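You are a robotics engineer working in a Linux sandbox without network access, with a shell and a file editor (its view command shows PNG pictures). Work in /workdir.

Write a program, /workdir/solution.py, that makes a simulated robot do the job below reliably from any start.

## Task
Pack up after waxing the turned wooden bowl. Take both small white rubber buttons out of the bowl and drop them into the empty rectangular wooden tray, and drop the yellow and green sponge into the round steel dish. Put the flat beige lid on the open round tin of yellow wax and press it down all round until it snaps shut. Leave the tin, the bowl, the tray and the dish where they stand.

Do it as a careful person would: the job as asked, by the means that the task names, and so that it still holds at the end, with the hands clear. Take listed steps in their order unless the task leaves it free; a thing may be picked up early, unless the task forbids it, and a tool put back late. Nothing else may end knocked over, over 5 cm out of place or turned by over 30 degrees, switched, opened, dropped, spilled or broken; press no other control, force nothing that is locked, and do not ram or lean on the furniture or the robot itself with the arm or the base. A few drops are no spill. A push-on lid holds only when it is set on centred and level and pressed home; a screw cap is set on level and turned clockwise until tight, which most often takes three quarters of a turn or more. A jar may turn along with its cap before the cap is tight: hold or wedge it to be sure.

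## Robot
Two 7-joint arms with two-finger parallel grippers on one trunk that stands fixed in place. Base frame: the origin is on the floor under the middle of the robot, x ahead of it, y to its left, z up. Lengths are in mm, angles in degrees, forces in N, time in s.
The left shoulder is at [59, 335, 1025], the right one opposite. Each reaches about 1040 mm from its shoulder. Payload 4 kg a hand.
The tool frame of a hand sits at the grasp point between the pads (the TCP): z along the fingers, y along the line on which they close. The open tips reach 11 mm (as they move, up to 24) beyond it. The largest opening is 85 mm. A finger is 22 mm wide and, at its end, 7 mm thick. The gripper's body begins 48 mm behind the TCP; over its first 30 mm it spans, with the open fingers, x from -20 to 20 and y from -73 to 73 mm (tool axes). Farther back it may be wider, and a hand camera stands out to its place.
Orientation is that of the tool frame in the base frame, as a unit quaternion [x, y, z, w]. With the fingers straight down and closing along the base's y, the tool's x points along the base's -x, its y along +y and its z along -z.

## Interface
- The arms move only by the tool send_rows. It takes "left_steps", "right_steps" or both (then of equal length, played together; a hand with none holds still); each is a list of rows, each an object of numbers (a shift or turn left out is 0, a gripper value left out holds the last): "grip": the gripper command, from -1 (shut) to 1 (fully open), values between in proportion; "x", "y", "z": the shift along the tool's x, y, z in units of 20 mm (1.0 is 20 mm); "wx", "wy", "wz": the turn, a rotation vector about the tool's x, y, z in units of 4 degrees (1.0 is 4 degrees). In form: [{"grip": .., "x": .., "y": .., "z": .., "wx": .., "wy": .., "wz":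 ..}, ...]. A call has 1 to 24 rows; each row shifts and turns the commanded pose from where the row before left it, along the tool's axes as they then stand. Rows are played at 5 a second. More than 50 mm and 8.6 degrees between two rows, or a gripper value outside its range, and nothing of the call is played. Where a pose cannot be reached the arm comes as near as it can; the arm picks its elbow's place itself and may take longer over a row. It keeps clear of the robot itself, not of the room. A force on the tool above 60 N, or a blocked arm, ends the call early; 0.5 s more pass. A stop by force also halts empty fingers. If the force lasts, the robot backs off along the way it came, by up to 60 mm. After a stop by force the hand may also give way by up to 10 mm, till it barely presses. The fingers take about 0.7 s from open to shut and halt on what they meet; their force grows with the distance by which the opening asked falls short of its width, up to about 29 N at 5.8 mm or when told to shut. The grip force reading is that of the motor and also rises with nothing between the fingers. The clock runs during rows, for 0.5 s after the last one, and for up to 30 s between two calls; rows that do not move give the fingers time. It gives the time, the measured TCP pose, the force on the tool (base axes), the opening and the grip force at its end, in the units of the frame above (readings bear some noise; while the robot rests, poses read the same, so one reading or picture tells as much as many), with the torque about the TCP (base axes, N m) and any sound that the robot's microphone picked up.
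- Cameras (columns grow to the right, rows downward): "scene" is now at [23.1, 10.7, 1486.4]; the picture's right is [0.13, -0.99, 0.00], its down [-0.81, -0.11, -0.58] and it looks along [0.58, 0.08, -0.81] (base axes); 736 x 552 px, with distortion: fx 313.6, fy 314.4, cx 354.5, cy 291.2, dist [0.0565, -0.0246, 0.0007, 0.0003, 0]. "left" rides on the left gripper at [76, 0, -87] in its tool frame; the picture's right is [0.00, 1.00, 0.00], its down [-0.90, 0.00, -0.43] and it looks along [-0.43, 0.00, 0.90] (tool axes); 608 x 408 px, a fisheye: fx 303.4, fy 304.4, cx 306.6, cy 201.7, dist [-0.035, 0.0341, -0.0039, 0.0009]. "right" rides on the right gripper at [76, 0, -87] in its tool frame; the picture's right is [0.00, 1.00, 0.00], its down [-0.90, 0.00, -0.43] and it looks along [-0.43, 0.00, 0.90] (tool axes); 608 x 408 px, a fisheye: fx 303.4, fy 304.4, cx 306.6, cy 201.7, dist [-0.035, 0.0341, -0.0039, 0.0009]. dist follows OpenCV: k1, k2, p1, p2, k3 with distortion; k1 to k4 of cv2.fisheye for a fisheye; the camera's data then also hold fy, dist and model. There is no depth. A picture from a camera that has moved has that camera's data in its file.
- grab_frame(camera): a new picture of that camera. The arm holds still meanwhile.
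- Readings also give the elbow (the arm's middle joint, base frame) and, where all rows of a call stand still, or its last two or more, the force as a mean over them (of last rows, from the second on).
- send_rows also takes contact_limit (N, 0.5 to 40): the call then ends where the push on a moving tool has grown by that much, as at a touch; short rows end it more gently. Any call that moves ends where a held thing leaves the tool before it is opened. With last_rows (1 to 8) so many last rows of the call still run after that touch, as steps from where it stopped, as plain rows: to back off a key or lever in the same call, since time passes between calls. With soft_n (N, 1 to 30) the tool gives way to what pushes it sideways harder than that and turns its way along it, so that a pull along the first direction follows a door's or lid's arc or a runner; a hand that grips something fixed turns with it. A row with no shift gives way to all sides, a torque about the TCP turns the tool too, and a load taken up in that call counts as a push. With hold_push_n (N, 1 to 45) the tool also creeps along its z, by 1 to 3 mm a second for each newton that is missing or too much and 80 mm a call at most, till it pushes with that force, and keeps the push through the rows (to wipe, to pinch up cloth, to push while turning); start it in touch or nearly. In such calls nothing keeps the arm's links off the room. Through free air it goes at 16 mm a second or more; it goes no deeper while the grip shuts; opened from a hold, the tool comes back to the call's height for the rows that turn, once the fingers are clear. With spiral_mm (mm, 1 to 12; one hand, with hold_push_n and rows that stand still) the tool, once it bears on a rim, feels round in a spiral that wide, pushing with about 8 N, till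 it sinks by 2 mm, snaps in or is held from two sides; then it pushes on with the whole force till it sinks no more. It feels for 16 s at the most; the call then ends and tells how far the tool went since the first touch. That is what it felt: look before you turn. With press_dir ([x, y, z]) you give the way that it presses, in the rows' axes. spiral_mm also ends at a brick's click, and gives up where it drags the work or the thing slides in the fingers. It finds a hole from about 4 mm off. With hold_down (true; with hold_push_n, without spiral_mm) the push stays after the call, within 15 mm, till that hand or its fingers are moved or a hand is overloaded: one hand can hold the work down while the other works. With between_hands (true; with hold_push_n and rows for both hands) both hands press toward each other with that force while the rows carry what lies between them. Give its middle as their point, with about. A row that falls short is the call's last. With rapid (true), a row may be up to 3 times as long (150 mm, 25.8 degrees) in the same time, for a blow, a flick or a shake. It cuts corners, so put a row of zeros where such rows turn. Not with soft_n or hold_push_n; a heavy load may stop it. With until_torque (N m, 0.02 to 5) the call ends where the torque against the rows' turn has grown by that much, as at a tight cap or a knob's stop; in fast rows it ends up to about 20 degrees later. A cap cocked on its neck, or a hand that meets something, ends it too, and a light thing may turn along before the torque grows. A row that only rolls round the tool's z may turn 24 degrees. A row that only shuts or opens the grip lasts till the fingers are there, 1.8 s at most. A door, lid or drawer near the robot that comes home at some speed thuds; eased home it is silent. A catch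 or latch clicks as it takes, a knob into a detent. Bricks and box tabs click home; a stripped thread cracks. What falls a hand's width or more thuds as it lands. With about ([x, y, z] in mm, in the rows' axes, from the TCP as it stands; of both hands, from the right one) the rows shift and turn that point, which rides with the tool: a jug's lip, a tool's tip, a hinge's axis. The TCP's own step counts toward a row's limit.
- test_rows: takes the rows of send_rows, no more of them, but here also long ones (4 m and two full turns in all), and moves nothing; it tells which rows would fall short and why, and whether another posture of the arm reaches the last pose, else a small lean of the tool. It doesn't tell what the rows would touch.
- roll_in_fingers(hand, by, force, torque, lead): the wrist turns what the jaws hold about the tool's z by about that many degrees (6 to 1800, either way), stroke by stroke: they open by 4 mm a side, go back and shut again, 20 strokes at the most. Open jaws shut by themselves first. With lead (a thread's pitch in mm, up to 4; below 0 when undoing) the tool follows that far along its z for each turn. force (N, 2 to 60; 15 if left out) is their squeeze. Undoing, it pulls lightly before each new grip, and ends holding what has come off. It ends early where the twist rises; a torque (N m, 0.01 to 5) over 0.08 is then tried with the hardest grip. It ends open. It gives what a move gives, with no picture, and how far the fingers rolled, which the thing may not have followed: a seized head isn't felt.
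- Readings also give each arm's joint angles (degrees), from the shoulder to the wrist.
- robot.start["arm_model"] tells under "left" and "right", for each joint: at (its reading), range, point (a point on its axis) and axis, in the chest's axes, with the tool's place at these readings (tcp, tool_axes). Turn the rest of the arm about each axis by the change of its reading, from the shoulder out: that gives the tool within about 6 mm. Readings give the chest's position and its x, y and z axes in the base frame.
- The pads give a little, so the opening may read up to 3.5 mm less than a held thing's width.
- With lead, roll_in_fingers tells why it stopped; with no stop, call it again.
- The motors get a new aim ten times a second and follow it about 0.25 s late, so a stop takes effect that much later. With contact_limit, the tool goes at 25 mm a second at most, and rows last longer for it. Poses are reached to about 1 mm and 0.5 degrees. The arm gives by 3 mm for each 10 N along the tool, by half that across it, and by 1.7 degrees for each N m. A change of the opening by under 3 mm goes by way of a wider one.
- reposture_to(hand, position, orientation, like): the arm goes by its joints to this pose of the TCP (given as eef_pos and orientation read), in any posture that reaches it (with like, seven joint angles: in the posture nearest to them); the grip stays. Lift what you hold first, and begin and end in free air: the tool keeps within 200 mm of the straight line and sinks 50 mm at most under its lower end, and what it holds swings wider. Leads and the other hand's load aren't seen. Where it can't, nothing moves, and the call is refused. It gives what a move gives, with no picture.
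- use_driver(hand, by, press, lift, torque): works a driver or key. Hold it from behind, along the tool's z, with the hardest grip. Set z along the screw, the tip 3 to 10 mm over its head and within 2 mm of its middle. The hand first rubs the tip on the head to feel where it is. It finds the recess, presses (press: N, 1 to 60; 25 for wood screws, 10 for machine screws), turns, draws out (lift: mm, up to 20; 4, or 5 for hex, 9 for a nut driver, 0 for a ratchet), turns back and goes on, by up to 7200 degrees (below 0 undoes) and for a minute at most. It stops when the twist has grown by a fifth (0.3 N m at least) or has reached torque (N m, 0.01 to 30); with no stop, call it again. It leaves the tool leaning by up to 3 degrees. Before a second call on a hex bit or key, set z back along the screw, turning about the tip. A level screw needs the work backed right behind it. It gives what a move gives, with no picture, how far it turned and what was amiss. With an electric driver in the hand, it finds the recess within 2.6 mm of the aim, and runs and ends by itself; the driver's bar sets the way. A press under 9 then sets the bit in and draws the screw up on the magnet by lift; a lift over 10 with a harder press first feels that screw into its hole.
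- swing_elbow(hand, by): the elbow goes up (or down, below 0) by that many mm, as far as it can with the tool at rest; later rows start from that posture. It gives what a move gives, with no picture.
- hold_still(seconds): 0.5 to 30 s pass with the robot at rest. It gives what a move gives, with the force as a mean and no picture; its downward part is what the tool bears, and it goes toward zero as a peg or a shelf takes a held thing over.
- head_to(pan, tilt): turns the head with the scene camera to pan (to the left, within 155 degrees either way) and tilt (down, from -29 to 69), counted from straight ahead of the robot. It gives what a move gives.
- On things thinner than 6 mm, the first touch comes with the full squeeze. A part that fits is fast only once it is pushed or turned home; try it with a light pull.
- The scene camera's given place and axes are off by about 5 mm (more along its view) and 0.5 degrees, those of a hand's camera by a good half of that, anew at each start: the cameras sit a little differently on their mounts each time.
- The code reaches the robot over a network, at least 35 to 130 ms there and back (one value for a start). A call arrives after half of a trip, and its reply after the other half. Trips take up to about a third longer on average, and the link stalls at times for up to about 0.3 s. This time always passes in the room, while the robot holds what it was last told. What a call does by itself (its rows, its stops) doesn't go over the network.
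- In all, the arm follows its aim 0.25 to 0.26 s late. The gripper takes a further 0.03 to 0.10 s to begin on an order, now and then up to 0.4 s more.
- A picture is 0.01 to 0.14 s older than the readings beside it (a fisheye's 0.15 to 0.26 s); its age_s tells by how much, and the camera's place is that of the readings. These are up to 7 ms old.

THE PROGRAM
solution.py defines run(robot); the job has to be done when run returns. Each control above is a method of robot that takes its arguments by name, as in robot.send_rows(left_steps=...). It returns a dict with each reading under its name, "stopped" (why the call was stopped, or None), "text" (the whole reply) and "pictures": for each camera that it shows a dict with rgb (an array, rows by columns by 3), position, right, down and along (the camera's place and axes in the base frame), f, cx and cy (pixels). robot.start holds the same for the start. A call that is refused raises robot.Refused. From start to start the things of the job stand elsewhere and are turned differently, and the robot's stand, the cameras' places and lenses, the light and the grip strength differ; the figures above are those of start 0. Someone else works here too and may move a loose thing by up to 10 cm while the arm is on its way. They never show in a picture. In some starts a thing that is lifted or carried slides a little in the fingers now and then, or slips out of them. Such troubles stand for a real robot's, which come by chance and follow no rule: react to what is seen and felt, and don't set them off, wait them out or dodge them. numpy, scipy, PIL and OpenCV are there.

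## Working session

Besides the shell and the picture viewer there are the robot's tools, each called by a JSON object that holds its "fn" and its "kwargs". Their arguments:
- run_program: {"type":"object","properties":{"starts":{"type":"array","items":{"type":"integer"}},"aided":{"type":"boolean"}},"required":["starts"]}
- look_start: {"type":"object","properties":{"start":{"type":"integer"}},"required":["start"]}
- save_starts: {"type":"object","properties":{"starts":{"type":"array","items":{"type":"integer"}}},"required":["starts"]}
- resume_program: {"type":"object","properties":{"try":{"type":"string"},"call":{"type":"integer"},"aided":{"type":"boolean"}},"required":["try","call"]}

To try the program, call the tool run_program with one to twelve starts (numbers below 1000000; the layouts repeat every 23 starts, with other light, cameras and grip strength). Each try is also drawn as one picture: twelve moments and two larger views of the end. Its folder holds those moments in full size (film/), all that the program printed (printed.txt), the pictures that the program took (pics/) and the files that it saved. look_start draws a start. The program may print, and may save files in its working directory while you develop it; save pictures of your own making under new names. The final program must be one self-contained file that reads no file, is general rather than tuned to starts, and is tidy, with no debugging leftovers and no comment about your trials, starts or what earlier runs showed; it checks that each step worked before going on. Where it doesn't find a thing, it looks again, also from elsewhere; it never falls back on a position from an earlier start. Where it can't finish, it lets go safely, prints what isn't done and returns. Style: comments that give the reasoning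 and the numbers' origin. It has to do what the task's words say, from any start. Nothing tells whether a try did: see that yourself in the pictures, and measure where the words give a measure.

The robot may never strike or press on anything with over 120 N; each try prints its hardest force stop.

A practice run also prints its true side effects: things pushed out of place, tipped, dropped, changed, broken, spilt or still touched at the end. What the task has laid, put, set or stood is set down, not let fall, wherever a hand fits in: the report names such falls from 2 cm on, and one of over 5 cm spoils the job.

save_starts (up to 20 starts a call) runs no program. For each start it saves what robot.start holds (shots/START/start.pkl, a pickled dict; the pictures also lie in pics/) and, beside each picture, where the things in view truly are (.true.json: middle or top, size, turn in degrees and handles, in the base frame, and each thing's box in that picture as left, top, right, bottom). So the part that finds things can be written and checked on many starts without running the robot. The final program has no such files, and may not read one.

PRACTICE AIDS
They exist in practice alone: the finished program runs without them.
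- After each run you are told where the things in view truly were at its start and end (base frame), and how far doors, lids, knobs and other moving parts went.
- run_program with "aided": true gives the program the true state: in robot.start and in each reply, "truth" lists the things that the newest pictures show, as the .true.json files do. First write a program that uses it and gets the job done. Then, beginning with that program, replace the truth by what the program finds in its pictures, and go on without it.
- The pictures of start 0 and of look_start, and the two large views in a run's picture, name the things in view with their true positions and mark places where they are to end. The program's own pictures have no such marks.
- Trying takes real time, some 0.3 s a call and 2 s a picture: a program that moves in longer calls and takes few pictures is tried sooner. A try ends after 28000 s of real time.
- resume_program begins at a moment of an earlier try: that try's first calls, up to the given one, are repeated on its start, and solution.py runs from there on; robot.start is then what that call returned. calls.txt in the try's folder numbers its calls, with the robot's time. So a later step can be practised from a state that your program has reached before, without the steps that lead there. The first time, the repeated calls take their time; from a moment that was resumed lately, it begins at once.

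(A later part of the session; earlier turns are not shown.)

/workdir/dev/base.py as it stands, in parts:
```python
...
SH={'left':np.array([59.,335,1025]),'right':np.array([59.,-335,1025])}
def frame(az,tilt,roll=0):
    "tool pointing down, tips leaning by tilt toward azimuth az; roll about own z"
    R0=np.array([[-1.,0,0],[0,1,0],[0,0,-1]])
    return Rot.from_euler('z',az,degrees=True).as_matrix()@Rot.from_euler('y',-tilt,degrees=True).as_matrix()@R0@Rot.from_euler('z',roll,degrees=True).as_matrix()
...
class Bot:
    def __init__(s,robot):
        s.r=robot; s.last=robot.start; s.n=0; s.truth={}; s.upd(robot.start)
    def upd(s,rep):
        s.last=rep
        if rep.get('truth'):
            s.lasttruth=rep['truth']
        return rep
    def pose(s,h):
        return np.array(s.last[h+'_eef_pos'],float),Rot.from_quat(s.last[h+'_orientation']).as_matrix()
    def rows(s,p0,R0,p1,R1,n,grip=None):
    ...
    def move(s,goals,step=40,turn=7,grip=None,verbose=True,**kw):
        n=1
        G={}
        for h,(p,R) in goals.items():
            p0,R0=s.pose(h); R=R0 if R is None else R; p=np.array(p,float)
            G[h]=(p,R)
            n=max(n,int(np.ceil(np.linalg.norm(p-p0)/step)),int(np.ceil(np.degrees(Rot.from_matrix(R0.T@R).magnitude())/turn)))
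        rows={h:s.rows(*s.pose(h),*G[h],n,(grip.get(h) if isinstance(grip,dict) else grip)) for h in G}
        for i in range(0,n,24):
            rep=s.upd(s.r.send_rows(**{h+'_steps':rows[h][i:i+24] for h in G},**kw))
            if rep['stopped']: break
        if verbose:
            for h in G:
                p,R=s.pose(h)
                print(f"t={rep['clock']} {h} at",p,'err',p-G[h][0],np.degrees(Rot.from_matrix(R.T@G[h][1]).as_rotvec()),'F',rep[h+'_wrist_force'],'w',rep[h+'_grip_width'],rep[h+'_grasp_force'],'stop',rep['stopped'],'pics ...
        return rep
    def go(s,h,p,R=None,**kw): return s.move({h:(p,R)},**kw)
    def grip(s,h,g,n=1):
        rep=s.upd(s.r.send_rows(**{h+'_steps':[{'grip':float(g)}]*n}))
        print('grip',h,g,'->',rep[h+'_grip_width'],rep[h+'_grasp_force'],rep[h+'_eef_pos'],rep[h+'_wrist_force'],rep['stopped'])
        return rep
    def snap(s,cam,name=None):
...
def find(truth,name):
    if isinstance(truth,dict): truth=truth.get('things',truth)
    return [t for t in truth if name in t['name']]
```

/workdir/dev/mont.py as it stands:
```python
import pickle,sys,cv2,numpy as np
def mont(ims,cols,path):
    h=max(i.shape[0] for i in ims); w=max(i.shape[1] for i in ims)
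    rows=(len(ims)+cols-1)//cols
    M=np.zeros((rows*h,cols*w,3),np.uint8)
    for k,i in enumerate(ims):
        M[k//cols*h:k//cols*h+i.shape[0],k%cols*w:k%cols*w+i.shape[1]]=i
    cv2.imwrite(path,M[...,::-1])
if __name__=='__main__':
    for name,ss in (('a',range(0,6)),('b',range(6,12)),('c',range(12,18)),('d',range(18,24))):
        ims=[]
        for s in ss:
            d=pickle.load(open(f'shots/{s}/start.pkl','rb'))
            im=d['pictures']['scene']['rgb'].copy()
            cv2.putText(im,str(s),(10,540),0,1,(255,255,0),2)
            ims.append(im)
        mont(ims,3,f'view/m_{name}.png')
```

```bash
cd /workdir; ls runs/003_start0 runs/003_start0/*/; head -c 3500 runs/003_start0/printed.txt; cat runs/003_start0/calls.txt | cut -c1-200; cat > dev/show.py <<'E'
import sys,glob,cv2,numpy as np
sys.path.insert(0,'/workdir/dev')
from mont import mont
out,cols,sc=sys.argv[1],int(sys.argv[2]),float(sys.argv[3])
ims=[]
for f in sys.argv[4:]:
    im=cv2.imread(f)[...,::-1]
    im=np.ascontiguousarray(cv2.resize(im,None,fx=sc,fy=sc,interpolation=cv2.INTER_CUBIC if sc>1 else cv2.INTER_AREA))
    cv2.putText(im,'/'.join(f.split('/')[-2:])[-44:],(5,15),0,0.5,(255,255,0),1)
    ims.append(im)
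mont(ims,cols,out)
E
python3 dev/show.py view/a.png 3 1 runs/003_start0/snap_*.png
```

```text
runs/003_start0:
calls.txt
film
film.png
pics
printed.txt
snap_01_left_bowl_hi.pkl
snap_01_left_bowl_hi.png
snap_02_right_lid_hi.pkl
snap_02_right_lid_hi.png
snap_03_left_bowl_lo.pkl
snap_03_left_bowl_lo.png
snap_04_right_lid_lo.pkl
snap_04_right_lid_lo.png
snap_05_left_bowl_t.pkl
snap_05_left_bowl_t.png
snap_06_right_lid_t.pkl
snap_06_right_lid_t.png
snap_07_left_tray.pkl
snap_07_left_tray.png
snap_08_right_tin.pkl
snap_08_right_tin.png
snap_09_right_tin_t.pkl
snap_09_right_tin_t.png
snap_10_right_dish.pkl
snap_10_right_dish.png
snap_11_scene_s.pkl
snap_11_scene_s.png
solution.py

runs/003_start0/film/:
00_0s.png
01_0s.png
02_5s.png
03_5s.png
04_5s.png
05_12s.png
06_12s.png
07_16s.png
08_16s.png
09_16s.png
10_16s.png
11_16s.png

runs/003_start0/pics/:
000_left.json
000_left.png
000_right.json
000_right.png
000_scene.json
000_scene.png
002_left.json
002_left.png
003_right.json
003_right.png
006_left.json
006_left.png
007_right.json
007_right.png
009_left.json
009_left.png
010_right.json
010_right.png
012_left.json
012_left.png
015_right.json
015_right.png
017_right.json
017_right.png
019_right.json
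019_right.png
020_scene.json
020_scene.png
/workdir/runs/003_start0 True
dict_keys(['stopped', 'text', 'clock', 'left_eef_pos', 'left_orientation', 'left_wrist_force', 'left_ft_torque', 'left_grip_width', 'left_grasp_force', 'left_joint angles', 'left_elbow', 'right_eef_pos', 'right_orientation', 'right_wrist_force', 'right_ft_torque', 'right_grip_width', 'right_grasp_force', 'right_joint angles', 'right_elbow', 'chest position', 'chest axes', 'head pan, tilt', 'truth', 'pictures', 'arm_model'])
[{'name': 'tin of beeswax polish', 'centre': [584.0, -123.0, 927.0], 'size': [90.0, 90.0, 23.0], 'yaw': -99.0, 'tilt': 0, 'foot_top_z': [915.0, 938.0]}, {'name': 'rubber gripping button', 'centre': [678.0, 180.0, 874.0], 'size': [19.0, 19.0, 34.0], 'yaw': -90.0, 'tilt': 0, 'foot_top_z': [857.0, 891.0]}, {'name': 'button tray', 'centre': [581.0, 534.0, 863.0], 'size': [170.0, 110.0, 26.0], 'yaw': 89.0, 'tilt': 0, 'foot_top_z': [850.0, 876.0]}, {'name': 'rubber gripping button', 'centre': [722.0, 180.0, 874.0], 'size': [19.0, 19.0, 34.0], 'yaw': -90.0, 'tilt': 0, 'foot_top_z': [857.0, 891.0]}, {'name': 'waxing sponge', 'centre': [700.0, 132.0, 870.0], 'corners': [[720.0, 105.0, 868.0], [720.0, 159.0, 868.0], [680.0, 159.0, 868.0], [680.0, 105.0, 868.0]], 'top_z': 883.0}, {'name': 'steel parts dish', 'centre': [771.0, -133.0, 873.0], 'size': [152.0, 148.0, 45.0], 'yaw': -115.0, 'tilt': 0, 'foot_top_z': [850.0, 895.0]}, {'name': 'turned cherry bowl', 'centre': [700.0, 150.0, 882.0], 'size': [204.0, 199.0, 63.0], 'yaw': -90.0, 'tilt': 0, 'foot_top_z': [850.0, 913.0]}, {'name': 'drilled plywood strip', 'centre': [550.0, -550.0, 858.0], 'size': [150.0, 45.0, 15.0], 'yaw': -90.0, 'tilt': 0, 'foot_top_z': [850.0, 865.0]}, {'name': 'cherry bowl blank', 'centre': [580.0, -100.0, 882.0], 'size':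 [159.0, 159.0, 65.0], 'yaw': -90.0, 'tilt': 0, 'foot_top_z': [850.0, 915.0]}]
t=3.2 left at [ 678.9  151.  1049.3] err [-1.1  1.  -0.7] [0.2 0.2 0.1] F [-0.4, -0.2, -0.2] w 85.1 0.1 stop None pics []
t=3.2 right at [ 529.3 -290.9 1056.8] err [-0.7 -0.9  1.8] [0. 0. 0.] F [0.2, -0.2, -0.5] w 85.3 0.0 stop None pics []
clock: 3.2
left_eef_pos: [678.9, 151.0, 1049.3]
left_orientation: [0.138, 0.982, -0.017, 0.131]
left_wrist_force: [-0.4, -0.2, -0.2]
left_ft_torque: [-0.02, 0.03, -0.03]
left_grip_width: 85.1
left_grasp_force: 0.1
left_joint angles: [0.9, 40.5, -35.5, 55.4, 25.9, 75.2, 166.0]
left_elbow: [330.8, 332.6, 1346.6]
right_eef_pos: [529.3, -290.9, 1056.8]
right_orientation: [0.0, 1.0, 0.0, 0.0]
right_wrist_force: [0.2, -0.2, -0.5]
right_ft_torque: [0.02, 0.03, 0.02]
right_grip_width: 85.3
right_grasp_force: 0.0
right_joint angles: [22.2, 23.2, 27.4, 77.2, -10.5, 82.1, -175.3]
right_elbow: [217.9, -274.7, 1410.4]
left joints allow a turn about the tool's z of: [10.0, -360.0]
right joints allow a turn about the tool's z of: [0.0, -360.0]
chest position: [0.0, 0.1, 1024.8]
chest axes: [[1.0, 0.0, 0.0], [0.0, 1.0, 0.0], [0.0, 0.0, 1.0]]
head pan, tilt: [7.8, 54.4]
dict_keys(['stopped', 'text', 'clock', 'left_eef_pos', 'left_orientation', 'left_wrist_force', 'left_ft_torque', 'left_grip_width', 'left_grasp_force', 'left_joint angles', 'left_elbow', 'right_eef_pos', 'right_orientation', 'right_wrist_force', 'right_ft_torque', 'right_grip_width', 'right_grasp_force', 'right_joint angles', 'right_elbow', "left joints allow a turn about the tool's z of", "right joints allow a turn about the tool's z of", 'chest position', 'chest axes', 'head pan, tilt', 'truth', 'pictures'])
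dict_keys(['stopped', 'text', 'taken1 3.2 s send_rows
2 3.2 s grab_frame
3 3.3 s grab_frame
4 5.5 s send_rows
5 5.5 s grab_frame
6 5.6 s grab_frame
7 7.6 s send_rows
8 7.6 s grab_frame
9 7.7 s grab_frame
10 10.3 s send_rows
11 10.3 s grab_frame
12 11.9 s send_rows
13 11.9 s grab_frame
14 13.9 s send_rows
15 13.9 s grab_frame
16 15.7 s send_rows
17 15.8 s grab_frame
18 15.8 s grab_frame
```

View /workdir/view/a.png

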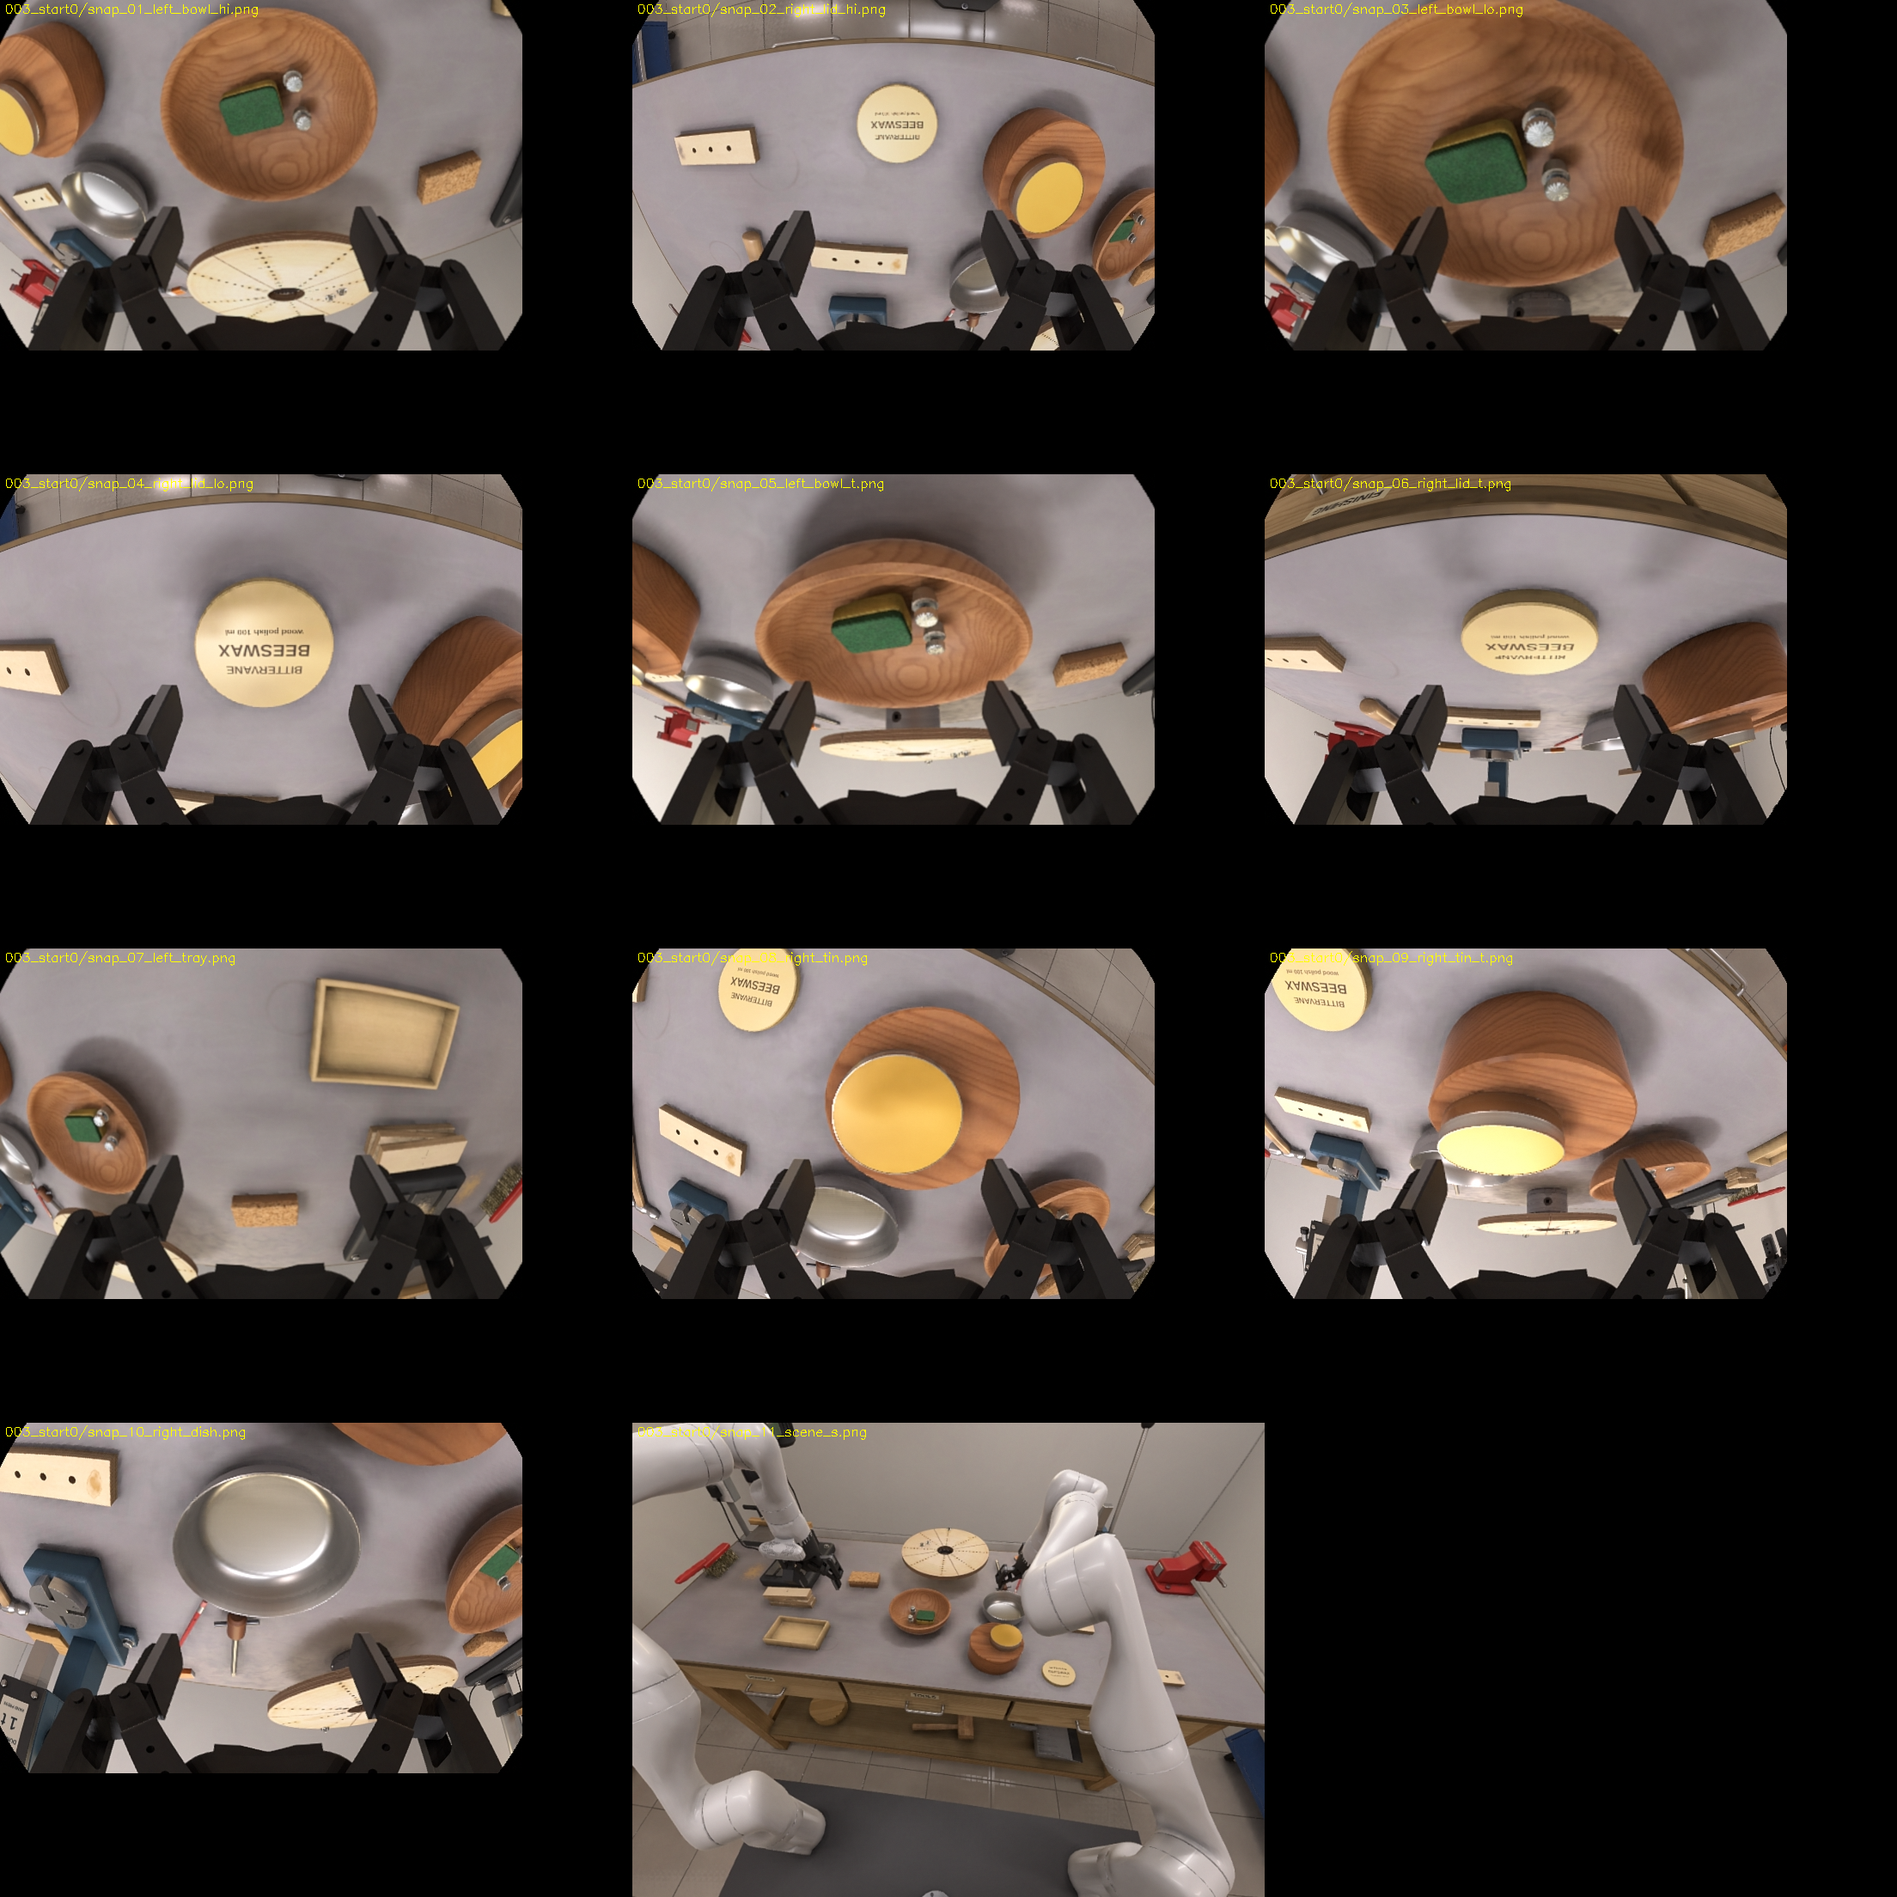

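```bash
cd /workdir; python3 - <<'E'
import cv2,numpy as np,sys
sys.path.insert(0,'dev')
from mont import mont
R='runs/003_start0/'
def crop(f,x,y,w,h,s): return cv2.resize(cv2.imread(R+f)[y:y+h,x:x+w,::-1],None,fx=s,fy=s,interpolation=cv2.INTER_CUBIC)
mont([crop('snap_03_left_bowl_lo.png',180,110,200,140,4),crop('snap_05_left_bowl_t.png',200,100,200,140,4),crop('snap_09_right_tin_t.png',180,140,200,140,4),crop('snap_06_right_lid_t.png',210,110,200,140,4)],2,'view/a.png')
E
```

```text
(no output)
```

View /workdir/view/a.png

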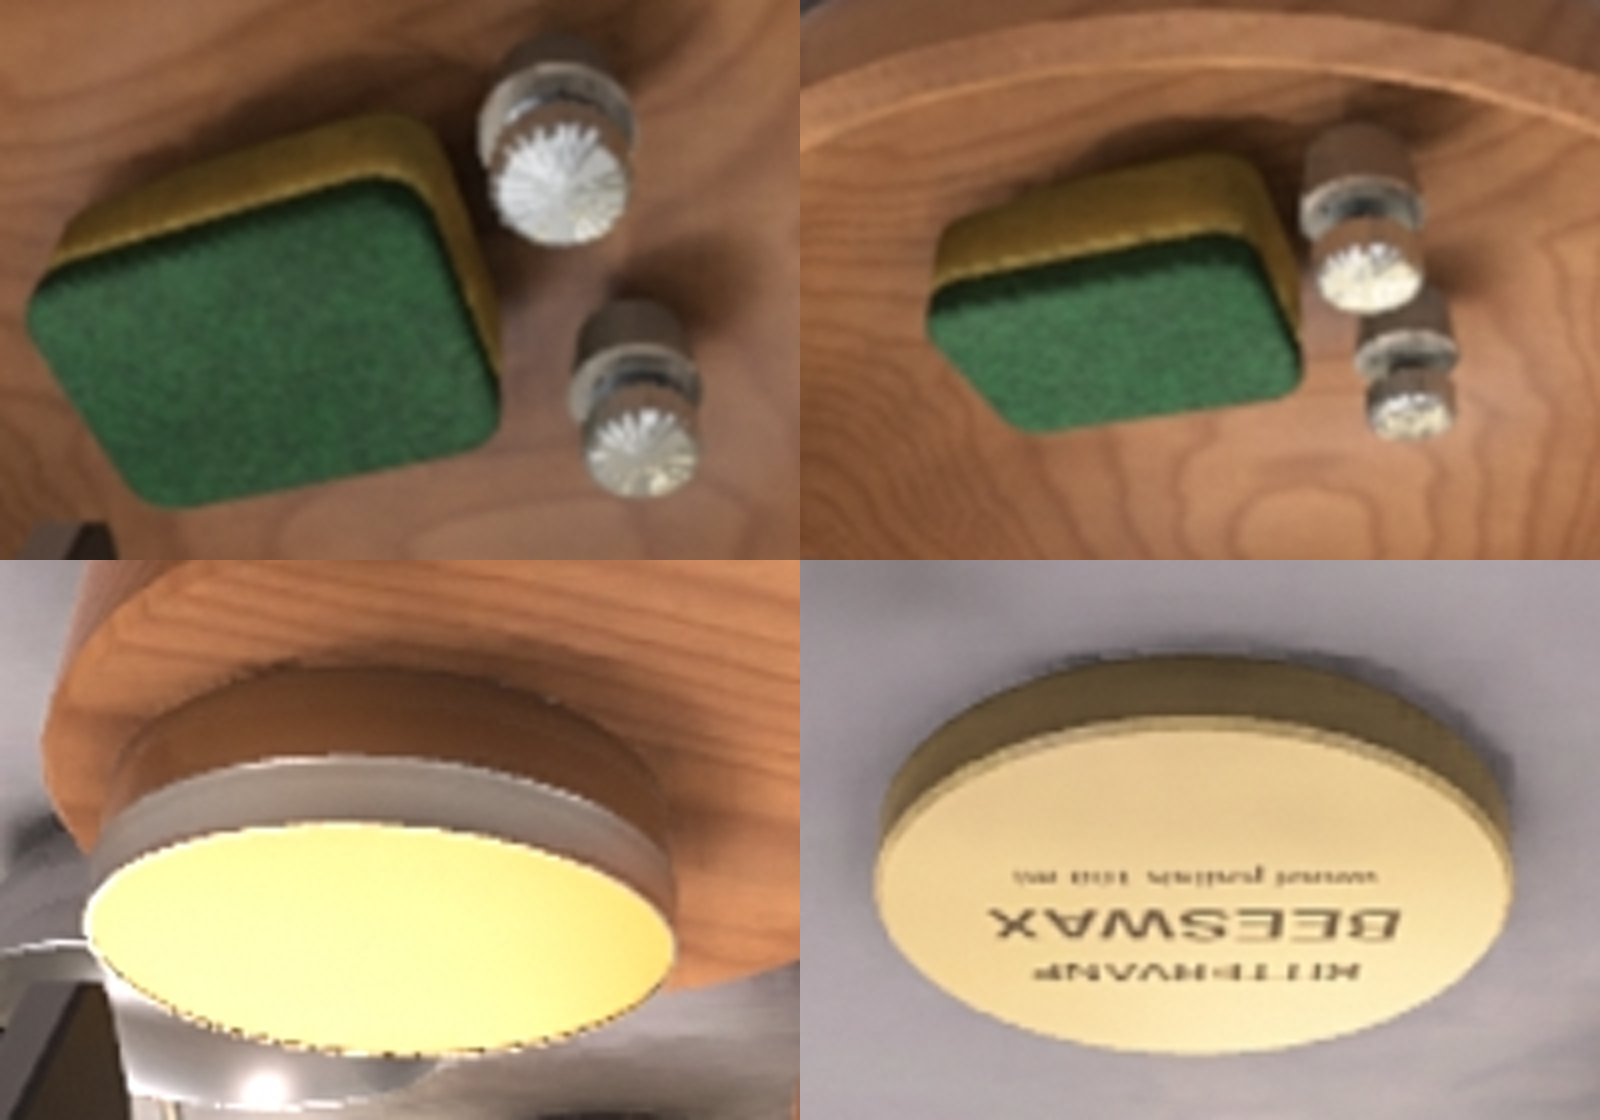

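```bash
cd /workdir; python3 - <<'E'
s=open('dev/base.py').read()
s=s.replace("s.upd(robot.start)\n","s.upd(robot.start); s.cmd={h:s.pose(h) for h in SH}\n")
s=s.replace("p0,R0=s.pose(h); R=R0 if","p0,R0=s.cmd[h]; R=R0 if")
s=s.replace("s.rows(*s.pose(h),*G[h]","s.rows(*s.cmd[h],*G[h]")
s=s.replace("        if verbose:\n","        for h in G: s.cmd[h]=s.pose(h) if rep['stopped'] else G[h]\n        if verbose:\n")
s=s.replace(",'pics',list(rep.get('pictures',{})))",",extra(rep))")
s+='''
def extra(rep):
    known=('clock','left','right','chest','head')
    return [l for l in rep['text'].split('\\n') if not l.startswith(known)]
def g_of(w): return w/42.5-1
'''
open('dev/base.py','w').write(s)
E
cat > dev/e2.py <<'E'
def run(robot):
    b=Bot(robot); h='right'
    lid=np.array([530,-290,850.]); tin=np.array([584,-123,938.])
    b.go(h,[480,-450,1050],frame(0,0,-90)); print(b.last['right_joint angles'])
    R=frame(0,0,180)
    b.go(h,[560,-420,950],R); print(b.last['right_joint angles'])
    for w in (85,70,50,30,0):
        b.go(h,[560,-420,880],grip=g_of(w))
        b.go(h,[560,-420,850],step=2,contact_limit=3)
        r=b.upd(robot.hold_still(seconds=0.5)); print('   w',r['right_grip_width'],r['right_eef_pos'],r['right_wrist_force'])
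        b.go(h,[560,-420,885])
    b.go(h,lid+[-45,0,60],grip=1)
    b.snap(h,'a')
    b.go(h,lid+[-45,0,14],step=8)
    b.snap(h,'b')
    b.go(h,lid+[-30,0,14],step=3)
    b.snap(h,'c')
    b.grip(h,g_of(75),3)
    b.snap(h,'d')
    b.go(h,lid+[-30,0,60],step=8)
    b.snap(h,'e')
    print(find(b.rep['truth'],'lid'))
E
cat dev/base.py dev/e2.py > solution.py
```

```text
(no output)
```

{"fn": "run_program", "kwargs": {"starts": [0], "aided": true}}

```text
start 0: the program ran to its end; ended at 40 s after 32 calls; force stops 0; side effects: none; picture: runs/004_start0/film.png
truly, at the start (base frame, mm): tin of beeswax polish middle [584.0, -123.0, 927.0], turned -99.0 degrees; rubber gripping button middle [678.0, 180.0, 874.0], turned -90.0 degrees; button tray middle [581.0, 534.0, 863.0], turned 89.0 degrees; rubber gripping button middle [722.0, 180.0, 874.0], turned -90.0 degrees; waxing sponge middle [700.0, 132.0, 870.0]; steel parts dish middle [771.0, -133.0, 873.0], turned -115.0 degrees; turned cherry bowl middle [700.0, 150.0, 882.0], turned -90.0 degrees; drilled plywood strip middle [550.0, -550.0, 858.0], turned -90.0 degrees; cherry bowl blank middle [580.0, -100.0, 882.0], turned -90.0 degrees
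truly, at the end (base frame, mm): tin of beeswax polish middle [584.0, -123.0, 927.0], turned -99.0 degrees; rubber gripping button middle [678.0, 180.0, 874.0], turned -90.0 degrees; button tray middle [581.0, 534.0, 863.0], turned 89.0 degrees; rubber gripping button middle [722.0, 180.0, 874.0], turned -90.0 degrees; waxing sponge middle [700.0, 132.0, 870.0]; steel parts dish middle [771.0, -133.0, 873.0], turned -115.0 degrees; wax tin lid middle [540.0, -290.0, 855.0], turned -99.0 degrees; cherry bowl blank middle [580.0, -100.0, 882.0], turned -90.0 degrees; drilled plywood strip middle [735.0, -350.0, 858.0], turned -94.0 degrees; drilled plywood strip middle [550.0, -551.0, 858.0], turned -90.0 degrees; finishing drawer middle [629.0, -440.0, 719.0], slid to 0.0 (shut 0.0, open 330.0); turned cherry bowl middle [700.0, 150.0, 882.0], turned -90.0 degrees; slotted anvil plate middle [885.0, -361.0, 898.0], turned to 0.0 degrees (shut 0.0, open 270.0); press ram middle [899.0, -360.0, 1054.0], slid to 0.0 (shut 0.0, open 29.0)
truly, parts that move: finishing drawer slides from 0 (shut) to 330 (open) mm: 0 at the start, 0 to 0 on the way, 0 at the end; press ram slides from 0 (shut) to 29 (open) mm: 0 at the start, 0 to 0 on the way, 0 at the end; slotted anvil plate turns from 0 (shut) to 270 (open) degrees: 0 at the start, 0 to 0 on the way, 0 at the end; tool drawer slides from 0 (shut) to 330 (open) mm: 0 at the start, 0 to 0 on the way, 0 at the end
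ool got ["stopped in row 7 (right hand): the force on the tool changed by as much as was asked; the commanded pose now lies on the row's line, as far along as the tool got"]
   w 50.3 [560.7, -419.5, 870.8] [-0.8, 0.6, -0.3]
t=22.4 right at [ 558.6 -420.7  884.9] err [-1.4 -0.7 -0.1] [ 0.1 -0.  -0. ] F [0.1, 0.5, 0.1] w 50.3 0.1 stop None []
t=23.6 right at [ 558.7 -420.1  879.5] err [-1.3 -0.1 -0.5] [ 0.1 -0.1  0.3] F [-0.2, 0.1, -0.5] w 30.5 0.1 stop None []
t=25.3 right at [ 559.1 -420.3  873.7] err [-0.9 -0.3 23.7] [ 0.1 -0.1  0.3] F [-0.8, 0.5, 0.5] w 30.5 0.0 stop stopped in row 6 (right hand): the force on the tool changed by as much as was asked; the commanded pose now lies on the row's line, as far along as the tool got ["stopped in row 6 (right hand): the force on the tool changed by as much as was asked; the commanded pose now lies on the row's line, as far along as the tool got"]
   w 30.5 [559.0, -419.5, 873.5] [0.5, -0.2, 0.6]
t=27.2 right at [ 561.1 -420.   884.6] err [ 1.1  0.  -0.4] [0. 0. 0.] F [-0.5, 0.4, 0.2] w 30.5 0.0 stop None []
t=28.0 right at [ 560.6 -419.5  879.7] err [ 0.6  0.5 -0.3] [0. 0. 0.] F [-0.7, -0.1, -0.3] w 0.0 21.2 stop None []
t=29.7 right at [ 560.8 -419.7  873.8] err [ 0.8  0.3 23.8] [0.  0.1 0. ] F [-0.9, 0.3, 0.3] w 0.0 21.7 stop stopped in row 6 (right hand): the force on the tool changed by as much as was asked; the commanded pose now lies on the row's line, as far along as the tool got ["stopped in row 6 (right hand): the force on the tool changed by as much as was asked; the commanded pose now lies on the row's line, as far along as the tool got"]
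   w 0.0 [561.0, -419.7, 873.8] [0.0, -0.2, 0.1]
t=31.4 right at [ 559.5 -420.7  885.5] err [-0.5 -0.7  0.5] [-0.  -0.1 -0. ] F [0.4, 0.6, -0.2] w 0.0 21.1 stop None []
t=32.8 right at [ 484.5 -291.8  911.2] err [-0.5 -1.8  1.2] [-0.  -0.2 -0.2] F [0.1, 0.1, 0.0] w 84.6 0.1 stop None []
t=34.6 right at [ 484.4 -290.1  863.6] err [-0.6 -0.1 -0.4] [-0.1  0.  -0.2] F [0.1, 0.2, -0.3] w 84.6 0.1 stop None []
t=36.3 right at [ 500.1 -290.2  864.9] err [ 0.1 -0.2  0.9] [-0.1  0.  -0.2] F [0.5, -0.5, 0.1] w 84.6 0.0 stop None []
grip right 0.7647058823529411 -> 74.6 0.1 [500.1, -290.1, 864.8] [0.2, -0.1, 0.3] None
t=39.5 right at [ 500.5 -290.2  911.5] err [ 0.5 -0.2  1.5] [-0.1 -0.1 -0.2] F [-0.1, 0.2, 0.9] w 74.6 0.0 stop None []
[{'name': 'wax tin lid', 'centre': [540.0, -290.0, 855.0], 'size': [94.0, 94.0, 10.0], 'yaw': -99.0, 'tilt': 0, 'foot_top_z': [850.0, 860.0]}]
```

```bash
cd /workdir; cut -c1-170 runs/004_start0/printed.txt | head -20; python3 dev/show.py view/a.png 3 1 runs/004_start0/snap_*.png
```

```text
t=3.2 right at [ 479.8 -450.1 1050.2] err [-0.2 -0.1  0.2] [ 0.1 -0.1  0.3] F [-0.1, 0.2, 0.2] w 85.3 0.0 stop None []
[-1.9, 18.1, 19.9, 84.7, -6.1, 78.3, -67.6]
t=6.4 right at [ 561.2 -420.6  950.1] err [ 1.2 -0.6  0.1] [ 0.1  0.3 -0.2] F [-0.6, 0.5, -0.9] w 85.3 0.0 stop None []
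[-10.7, 31.8, -0.5, 81.3, 0.4, 67.2, 9.9]
t=7.3 right at [ 559.5 -419.7  879.9] err [-0.5  0.3 -0.1] [-0.   0.3 -0.3] F [0.4, 0.4, 0.7] w 85.3 0.3 stop None []
t=10.2 right at [ 561.  -419.8  860.7] err [ 1.   0.2 10.7] [-0.   0.2 -0.3] F [-0.1, -0.8, 0.7] w 85.3 0.4 stop stopped in row 11 (right hand): the force on the tool cha
   w 85.3 [561.0, -419.8, 860.8] [-0.9, -0.5, 0.1]
t=12.0 right at [ 559.3 -420.7  885.7] err [-0.7 -0.7  0.7] [ 0.1 -0.1 -0. ] F [-0.7, 0.7, -0.1] w 85.3 0.1 stop None []
t=13.2 right at [ 559.4 -420.   880.4] err [-0.6  0.   0.4] [0. 0. 0.] F [0.1, -0.6, 0.3] w 70.2 0.0 stop None []
t=15.6 right at [ 559.3 -420.5  866.2] err [-0.7 -0.5 16.2] [0. 0. 0.] F [-0.5, 0.6, 0.0] w 70.2 0.0 stop stopped in row 9 (right hand): the force on the tool changed by 
   w 70.2 [559.5, -420.5, 866.2] [-0.1, -0.3, 0.9]
t=17.4 right at [ 559.3 -419.3  885.7] err [-0.7  0.7  0.7] [ 0.1 -0.1 -0. ] F [-0.2, -0.7, -0.5] w 70.2 0.1 stop None []
t=18.6 right at [ 559.8 -419.4  880.4] err [-0.2  0.6  0.4] [ 0.1 -0.1 -0. ] F [-0.3, -0.1, -0.3] w 50.3 0.0 stop None []
t=20.5 right at [ 560.5 -419.5  870.8] err [ 0.5  0.5 20.8] [-0.  -0.1  0. ] F [0.1, 0.6, 0.2] w 50.3 0.1 stop stopped in row 7 (right hand): the force on the tool change
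   w 50.3 [560.7, -419.5, 870.8] [-0.8, 0.6, -0.3]
t=22.4 right at [ 558.6 -420.7  884.9] err [-1.4 -0.7 -0.1] [ 0.1 -0.  -0. ] F [0.1, 0.5, 0.1] w 50.3 0.1 stop None []
t=23.6 right at [ 558.7 -420.1  879.5] err [-1.3 -0.1 -0.5] [ 0.1 -0.1  0.3] F [-0.2, 0.1, -0.5] w 30.5 0.1 stop None []
t=25.3 right at [ 559.1 -420.3  873.7] err [-0.9 -0.3 23.7] [ 0.1 -0.1  0.3] F [-0.8, 0.5, 0.5] w 30.5 0.0 stop stopped in row 6 (right hand): the force on the tool chang
   w 30.5 [559.0, -419.5, 873.5] [0.5, -0.2, 0.6]
t=27.2 right at [ 561.1 -420.   884.6] err [ 1.1  0.  -0.4] [0. 0. 0.] F [-0.5, 0.4, 0.2] w 30.5 0.0 stop None []
```

View /workdir/view/a.png

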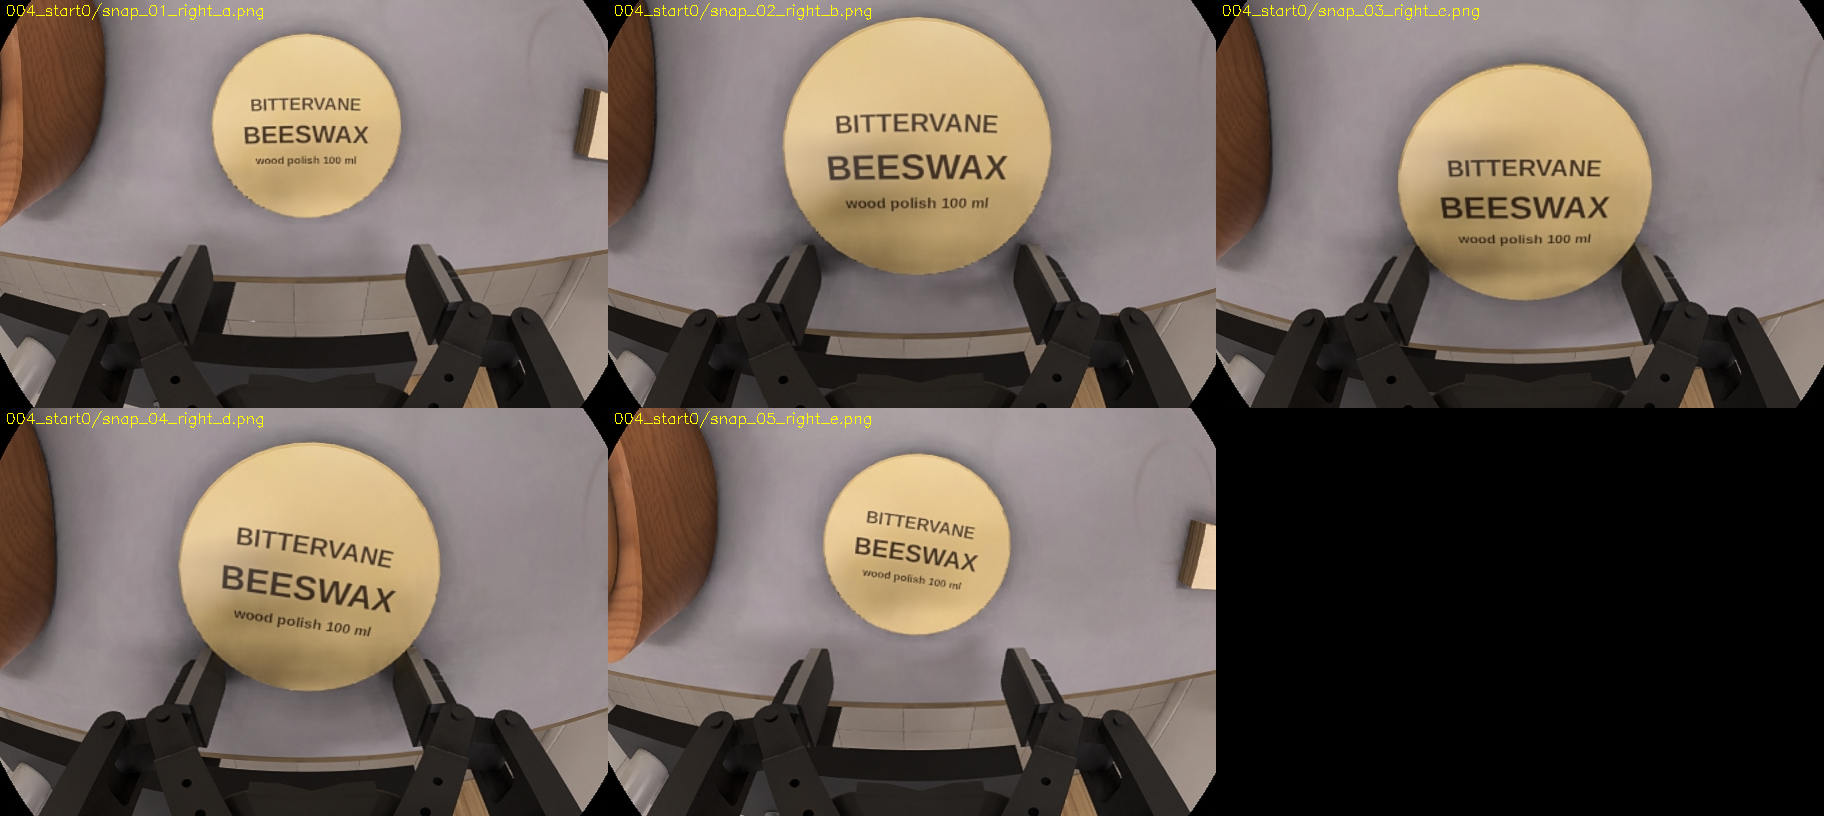

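```bash
cd /workdir; python3 - <<'E'
s=open('dev/base.py').read()
s=s.replace("'stop',rep['stopped'],extra(rep))","extra(rep))")
s=s.replace("return [l for l in rep['text']","return [l[:150] for l in rep['text']")
s+='''
def tip(w): return float(np.interp(w,[0,20,30,50,70,85],[23.8,23.9,23.4,20.8,16.2,10.8]))
def dirv(a): return np.array([np.cos(np.radians(a)),np.sin(np.radians(a)),0])
Z=np.array([0,0,1.])
'''
open('dev/base.py','w').write(s)
E
cat > dev/e3.py <<'E'
WR,WL,TH=50,20,35
def pair(c,a,gap=0,up=0):
    "c: lid's foot centre"
    u=dirv(a)
    RR=frame(a,0,180)
    pr=c-u*(11+np.sqrt(47**2-(WR/2)**2)+gap)+Z*(tip(WR)+1.5+up)
    RL=frame(a+180,TH,-90)
    y=RL[:,1]*(-np.sign(RL[2,1]))
    pl=c+u*(47+gap)+Z*(1.5+7*np.sin(np.radians(TH))+up)-RL[:,2]*tip(WL)-y*WL/2
    return {'left':(pl,RL),'right':(pr,RR)}
def lidtruth(b,cam='scene',name=''):
    b.snap(cam,name); print('   TRUTH',[(t['name'][:7],t['centre'],t['tilt'],t['foot_top_z']) for t in b.rep['truth'] if 'tin' in t['name']])
def run(robot):
    b=Bot(robot); h='right'
    lid=np.array([530,-290,850.]); tin=np.array([584,-123,938.])
    b.go(h,[480,-450,1050],frame(0,0,-90))
    b.go(h,[560,-420,980],frame(0,0,180))
    a=125
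    G={'left':g_of(WL),'right':g_of(WR)}
    b.move(pair(lid,a,8,130),grip=G)
    print(b.last['left_joint angles'],b.last['right_joint angles'])
    b.move(pair(lid,a,5,20)); 
    b.move(pair(lid,a,5,0),step=5,contact_limit=4)
    b.snap('right','a');b.snap('left','a');b.snap('scene','a')
    b.move(pair(lid,a,0,0),step=2)
    b.snap('right','b')
    c=b.cmd['right'][1].T@(lid+5*Z-b.cmd['right'][0])
    kw=dict(between_hands=True,hold_push_n=8,about=[float(v) for v in c])
    rep=b.upd(robot.send_rows(left_steps=[{'x':0}]*5,right_steps=[{'x':0}]*5,**kw)); print(rep['text'])
    lidtruth(b,'right','c')
    b.move(pair(lid,a,0,40),step=5,**kw)
    lidtruth(b,'right','d');b.snap('left','d');b.snap('scene','d')
    b.move(pair(lid,a,0,110),step=10,**kw)
    lidtruth(b,'right','e')
E
cat dev/base.py dev/e3.py > solution.py
```

```text
(no output)
```

{"fn": "run_program", "kwargs": {"starts": [0], "aided": true}}

```text
start 0: the program ran to its end; ended at 21 s after 18 calls; force stops 0; side effects: none; picture: runs/005_start0/film.png
truly, at the start (base frame, mm): tin of beeswax polish middle [584.0, -123.0, 927.0], turned -99.0 degrees; rubber gripping button middle [678.0, 180.0, 874.0], turned -90.0 degrees; button tray middle [581.0, 534.0, 863.0], turned 89.0 degrees; rubber gripping button middle [722.0, 180.0, 874.0], turned -90.0 degrees; waxing sponge middle [700.0, 132.0, 870.0]; steel parts dish middle [771.0, -133.0, 873.0], turned -115.0 degrees; turned cherry bowl middle [700.0, 150.0, 882.0], turned -90.0 degrees; drilled plywood strip middle [550.0, -550.0, 858.0], turned -90.0 degrees; cherry bowl blank middle [580.0, -100.0, 882.0], turned -90.0 degrees
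truly, at the end (base frame, mm): tin of beeswax polish middle [584.0, -123.0, 927.0], turned -99.0 degrees; rubber gripping button middle [678.0, 180.0, 874.0], turned -90.0 degrees; button tray middle [581.0, 534.0, 863.0], turned 89.0 degrees; rubber gripping button middle [722.0, 180.0, 874.0], turned -90.0 degrees; waxing sponge middle [700.0, 132.0, 870.0]; steel parts dish middle [771.0, -133.0, 873.0], turned -115.0 degrees; wax tin lid middle [530.0, -290.0, 855.0], turned -90.0 degrees; cherry bowl blank middle [580.0, -100.0, 882.0], turned -90.0 degrees; drilled plywood strip middle [735.0, -350.0, 858.0], turned -94.0 degrees; drilled plywood strip middle [550.0, -550.0, 858.0], turned -90.0 degrees; finishing drawer middle [629.0, -440.0, 719.0], slid to 0.0 (shut 0.0, open 330.0); slotted anvil plate middle [885.0, -361.0, 898.0], turned to 0.0 degrees (shut 0.0, open 270.0); press ram middle [899.0, -360.0, 1054.0], slid to 0.0 (shut 0.0, open 29.0); pencil middle [970.0, -200.0, 854.0], turned -15.0 degrees
truly, parts that move: finishing drawer slides from 0 (shut) to 330 (open) mm: 0 at the start, 0 to 0 on the way, 0 at the end; press ram slides from 0 (shut) to 29 (open) mm: 0 at the start, 0 to 0 on the way, 0 at the end; slotted anvil plate turns from 0 (shut) to 270 (open) degrees: 0 at the start, 0 to 0 on the way, 0 at the end; press lever turns from 0 (shut) to 134 (open) degrees: -0 at the start, -0 to -0 on the way, -0 at the end; tool drawer slides from 0 (shut) to 330 (open) mm: 0 at the start, 0 to 0 on the way, 0 at the end
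13.6 left at [ 495.4 -242.7  880.6] err [-1.6  0.2 -0.2] [ 0.1 -0.2 -0.1] F [-0.1, -0.7, -0.1] w 20.1 0.1 ["stopped in row 4 (right hand): the force on the tool changed by as much as was asked; the commanded pose now lies on the row's line, as far along as t"]
t=13.6 right at [ 562.3 -335.8  870.8] err [ 0.3 -0.1 -1.5] [-0.   0.2 -0.2] F [0.5, 0.3, 0.8] w 50.1 0.0 ["stopped in row 4 (right hand): the force on the tool changed by as much as was asked; the commanded pose now lies on the row's line, as far along as t"]
t=15.2 left at [ 499.9 -245.7  881.4] err [0.  1.3 0.6] [-0.5 -0.1 -0.1] F [-2.6, 3.3, 1.1] w 20.1 0.6 []
t=15.2 right at [ 561.4 -333.1  872.1] err [ 2.3 -1.5 -0.2] [ 0.1 -0.6 -0.1] F [3.8, -3.5, -0.5] w 50.3 0.0 []
clock: 16.8
left_eef_pos: [500.9, -247.8, 882.2]
left_orientation: [-0.284, 0.908, -0.295, 0.092]
left_wrist_force: [-5.5, 5.4, 1.3]
left_mean force: [-4.63, 5.48, 0.81]
left_ft_torque: [-0.56, -0.45, -0.04]
left_grip_width: 20.1
left_grasp_force: 1.3
left_joint angles: [42.8, 46.0, -15.7, 82.4, 27.1, 18.2, 71.9]
left_elbow: [284.7, 126.9, 1316.1]
right_eef_pos: [561.1, -333.5, 873.0]
right_orientation: [0.463, 0.886, 0.005, -0.007]
right_wrist_force: [5.0, -6.3, -0.7]
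right_mean force: [4.73, -5.27, -0.84]
right_ft_torque: [0.54, 0.46, -0.02]
right_grip_width: 50.3
right_grasp_force: 0.1
right_joint angles: [-17.9, 39.5, -28.0, 88.6, 19.6, 57.3, 109.5]
right_elbow: [313.8, -417.8, 1350.6]
left joints allow a turn about the tool's z of: [130.0, -320.0]
right joints allow a turn about the tool's z of: [340.0, -100.0]
chest position: [0.0, 0.1, 1024.8]
chest axes: [[1.0, 0.0, 0.0], [0.0, 1.0, 0.0], [0.0, 0.0, 1.0]]
head pan, tilt: [7.8, 54.4]
   TRUTH [('tin of ', [584.0, -123.0, 927.0], 0, [915.0, 938.0]), ('wax tin', [530.0, -290.0, 855.0], 0, [850.0, 860.0])]
t=19.1 left at [ 500.9 -247.6  921.3] err [ 1.  -0.6  0.5] [-1.  -0.1 -0.2] F [-5.3, 6.3, 1.3] w 20.1 0.7 []
t=19.1 right at [ 560.4 -333.   913.1] err [ 1.3 -1.4  0.8] [ 0.1 -1.2 -0.2] F [4.8, -6.9, -1.5] w 50.3 0.1 []
   TRUTH [('tin of ', [584.0, -123.0, 927.0], 0, [915.0, 938.0]), ('wax tin', [530.0, -290.0, 855.0], 0, [850.0, 860.0])]
t=21.3 left at [ 500.9 -248.5  991.1] err [ 1.  -1.5  0.3] [-1.  -0.1 -0.1] F [-5.4, 6.9, -0.9] w 20.1 0.6 []
t=21.3 right at [ 560.1 -333.4  983.1] err [ 1.  -1.8  0.8] [ 0.1 -1.3 -0.2] F [4.1, -7.2, 0.3] w 50.3 0.0 []
   TRUTH [('tin of ', [584.0, -123.0, 927.0], 0, [915.0, 938.0]), ('wax tin', [530.0, -290.0, 855.0], 0, [850.0, 860.0])]
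```

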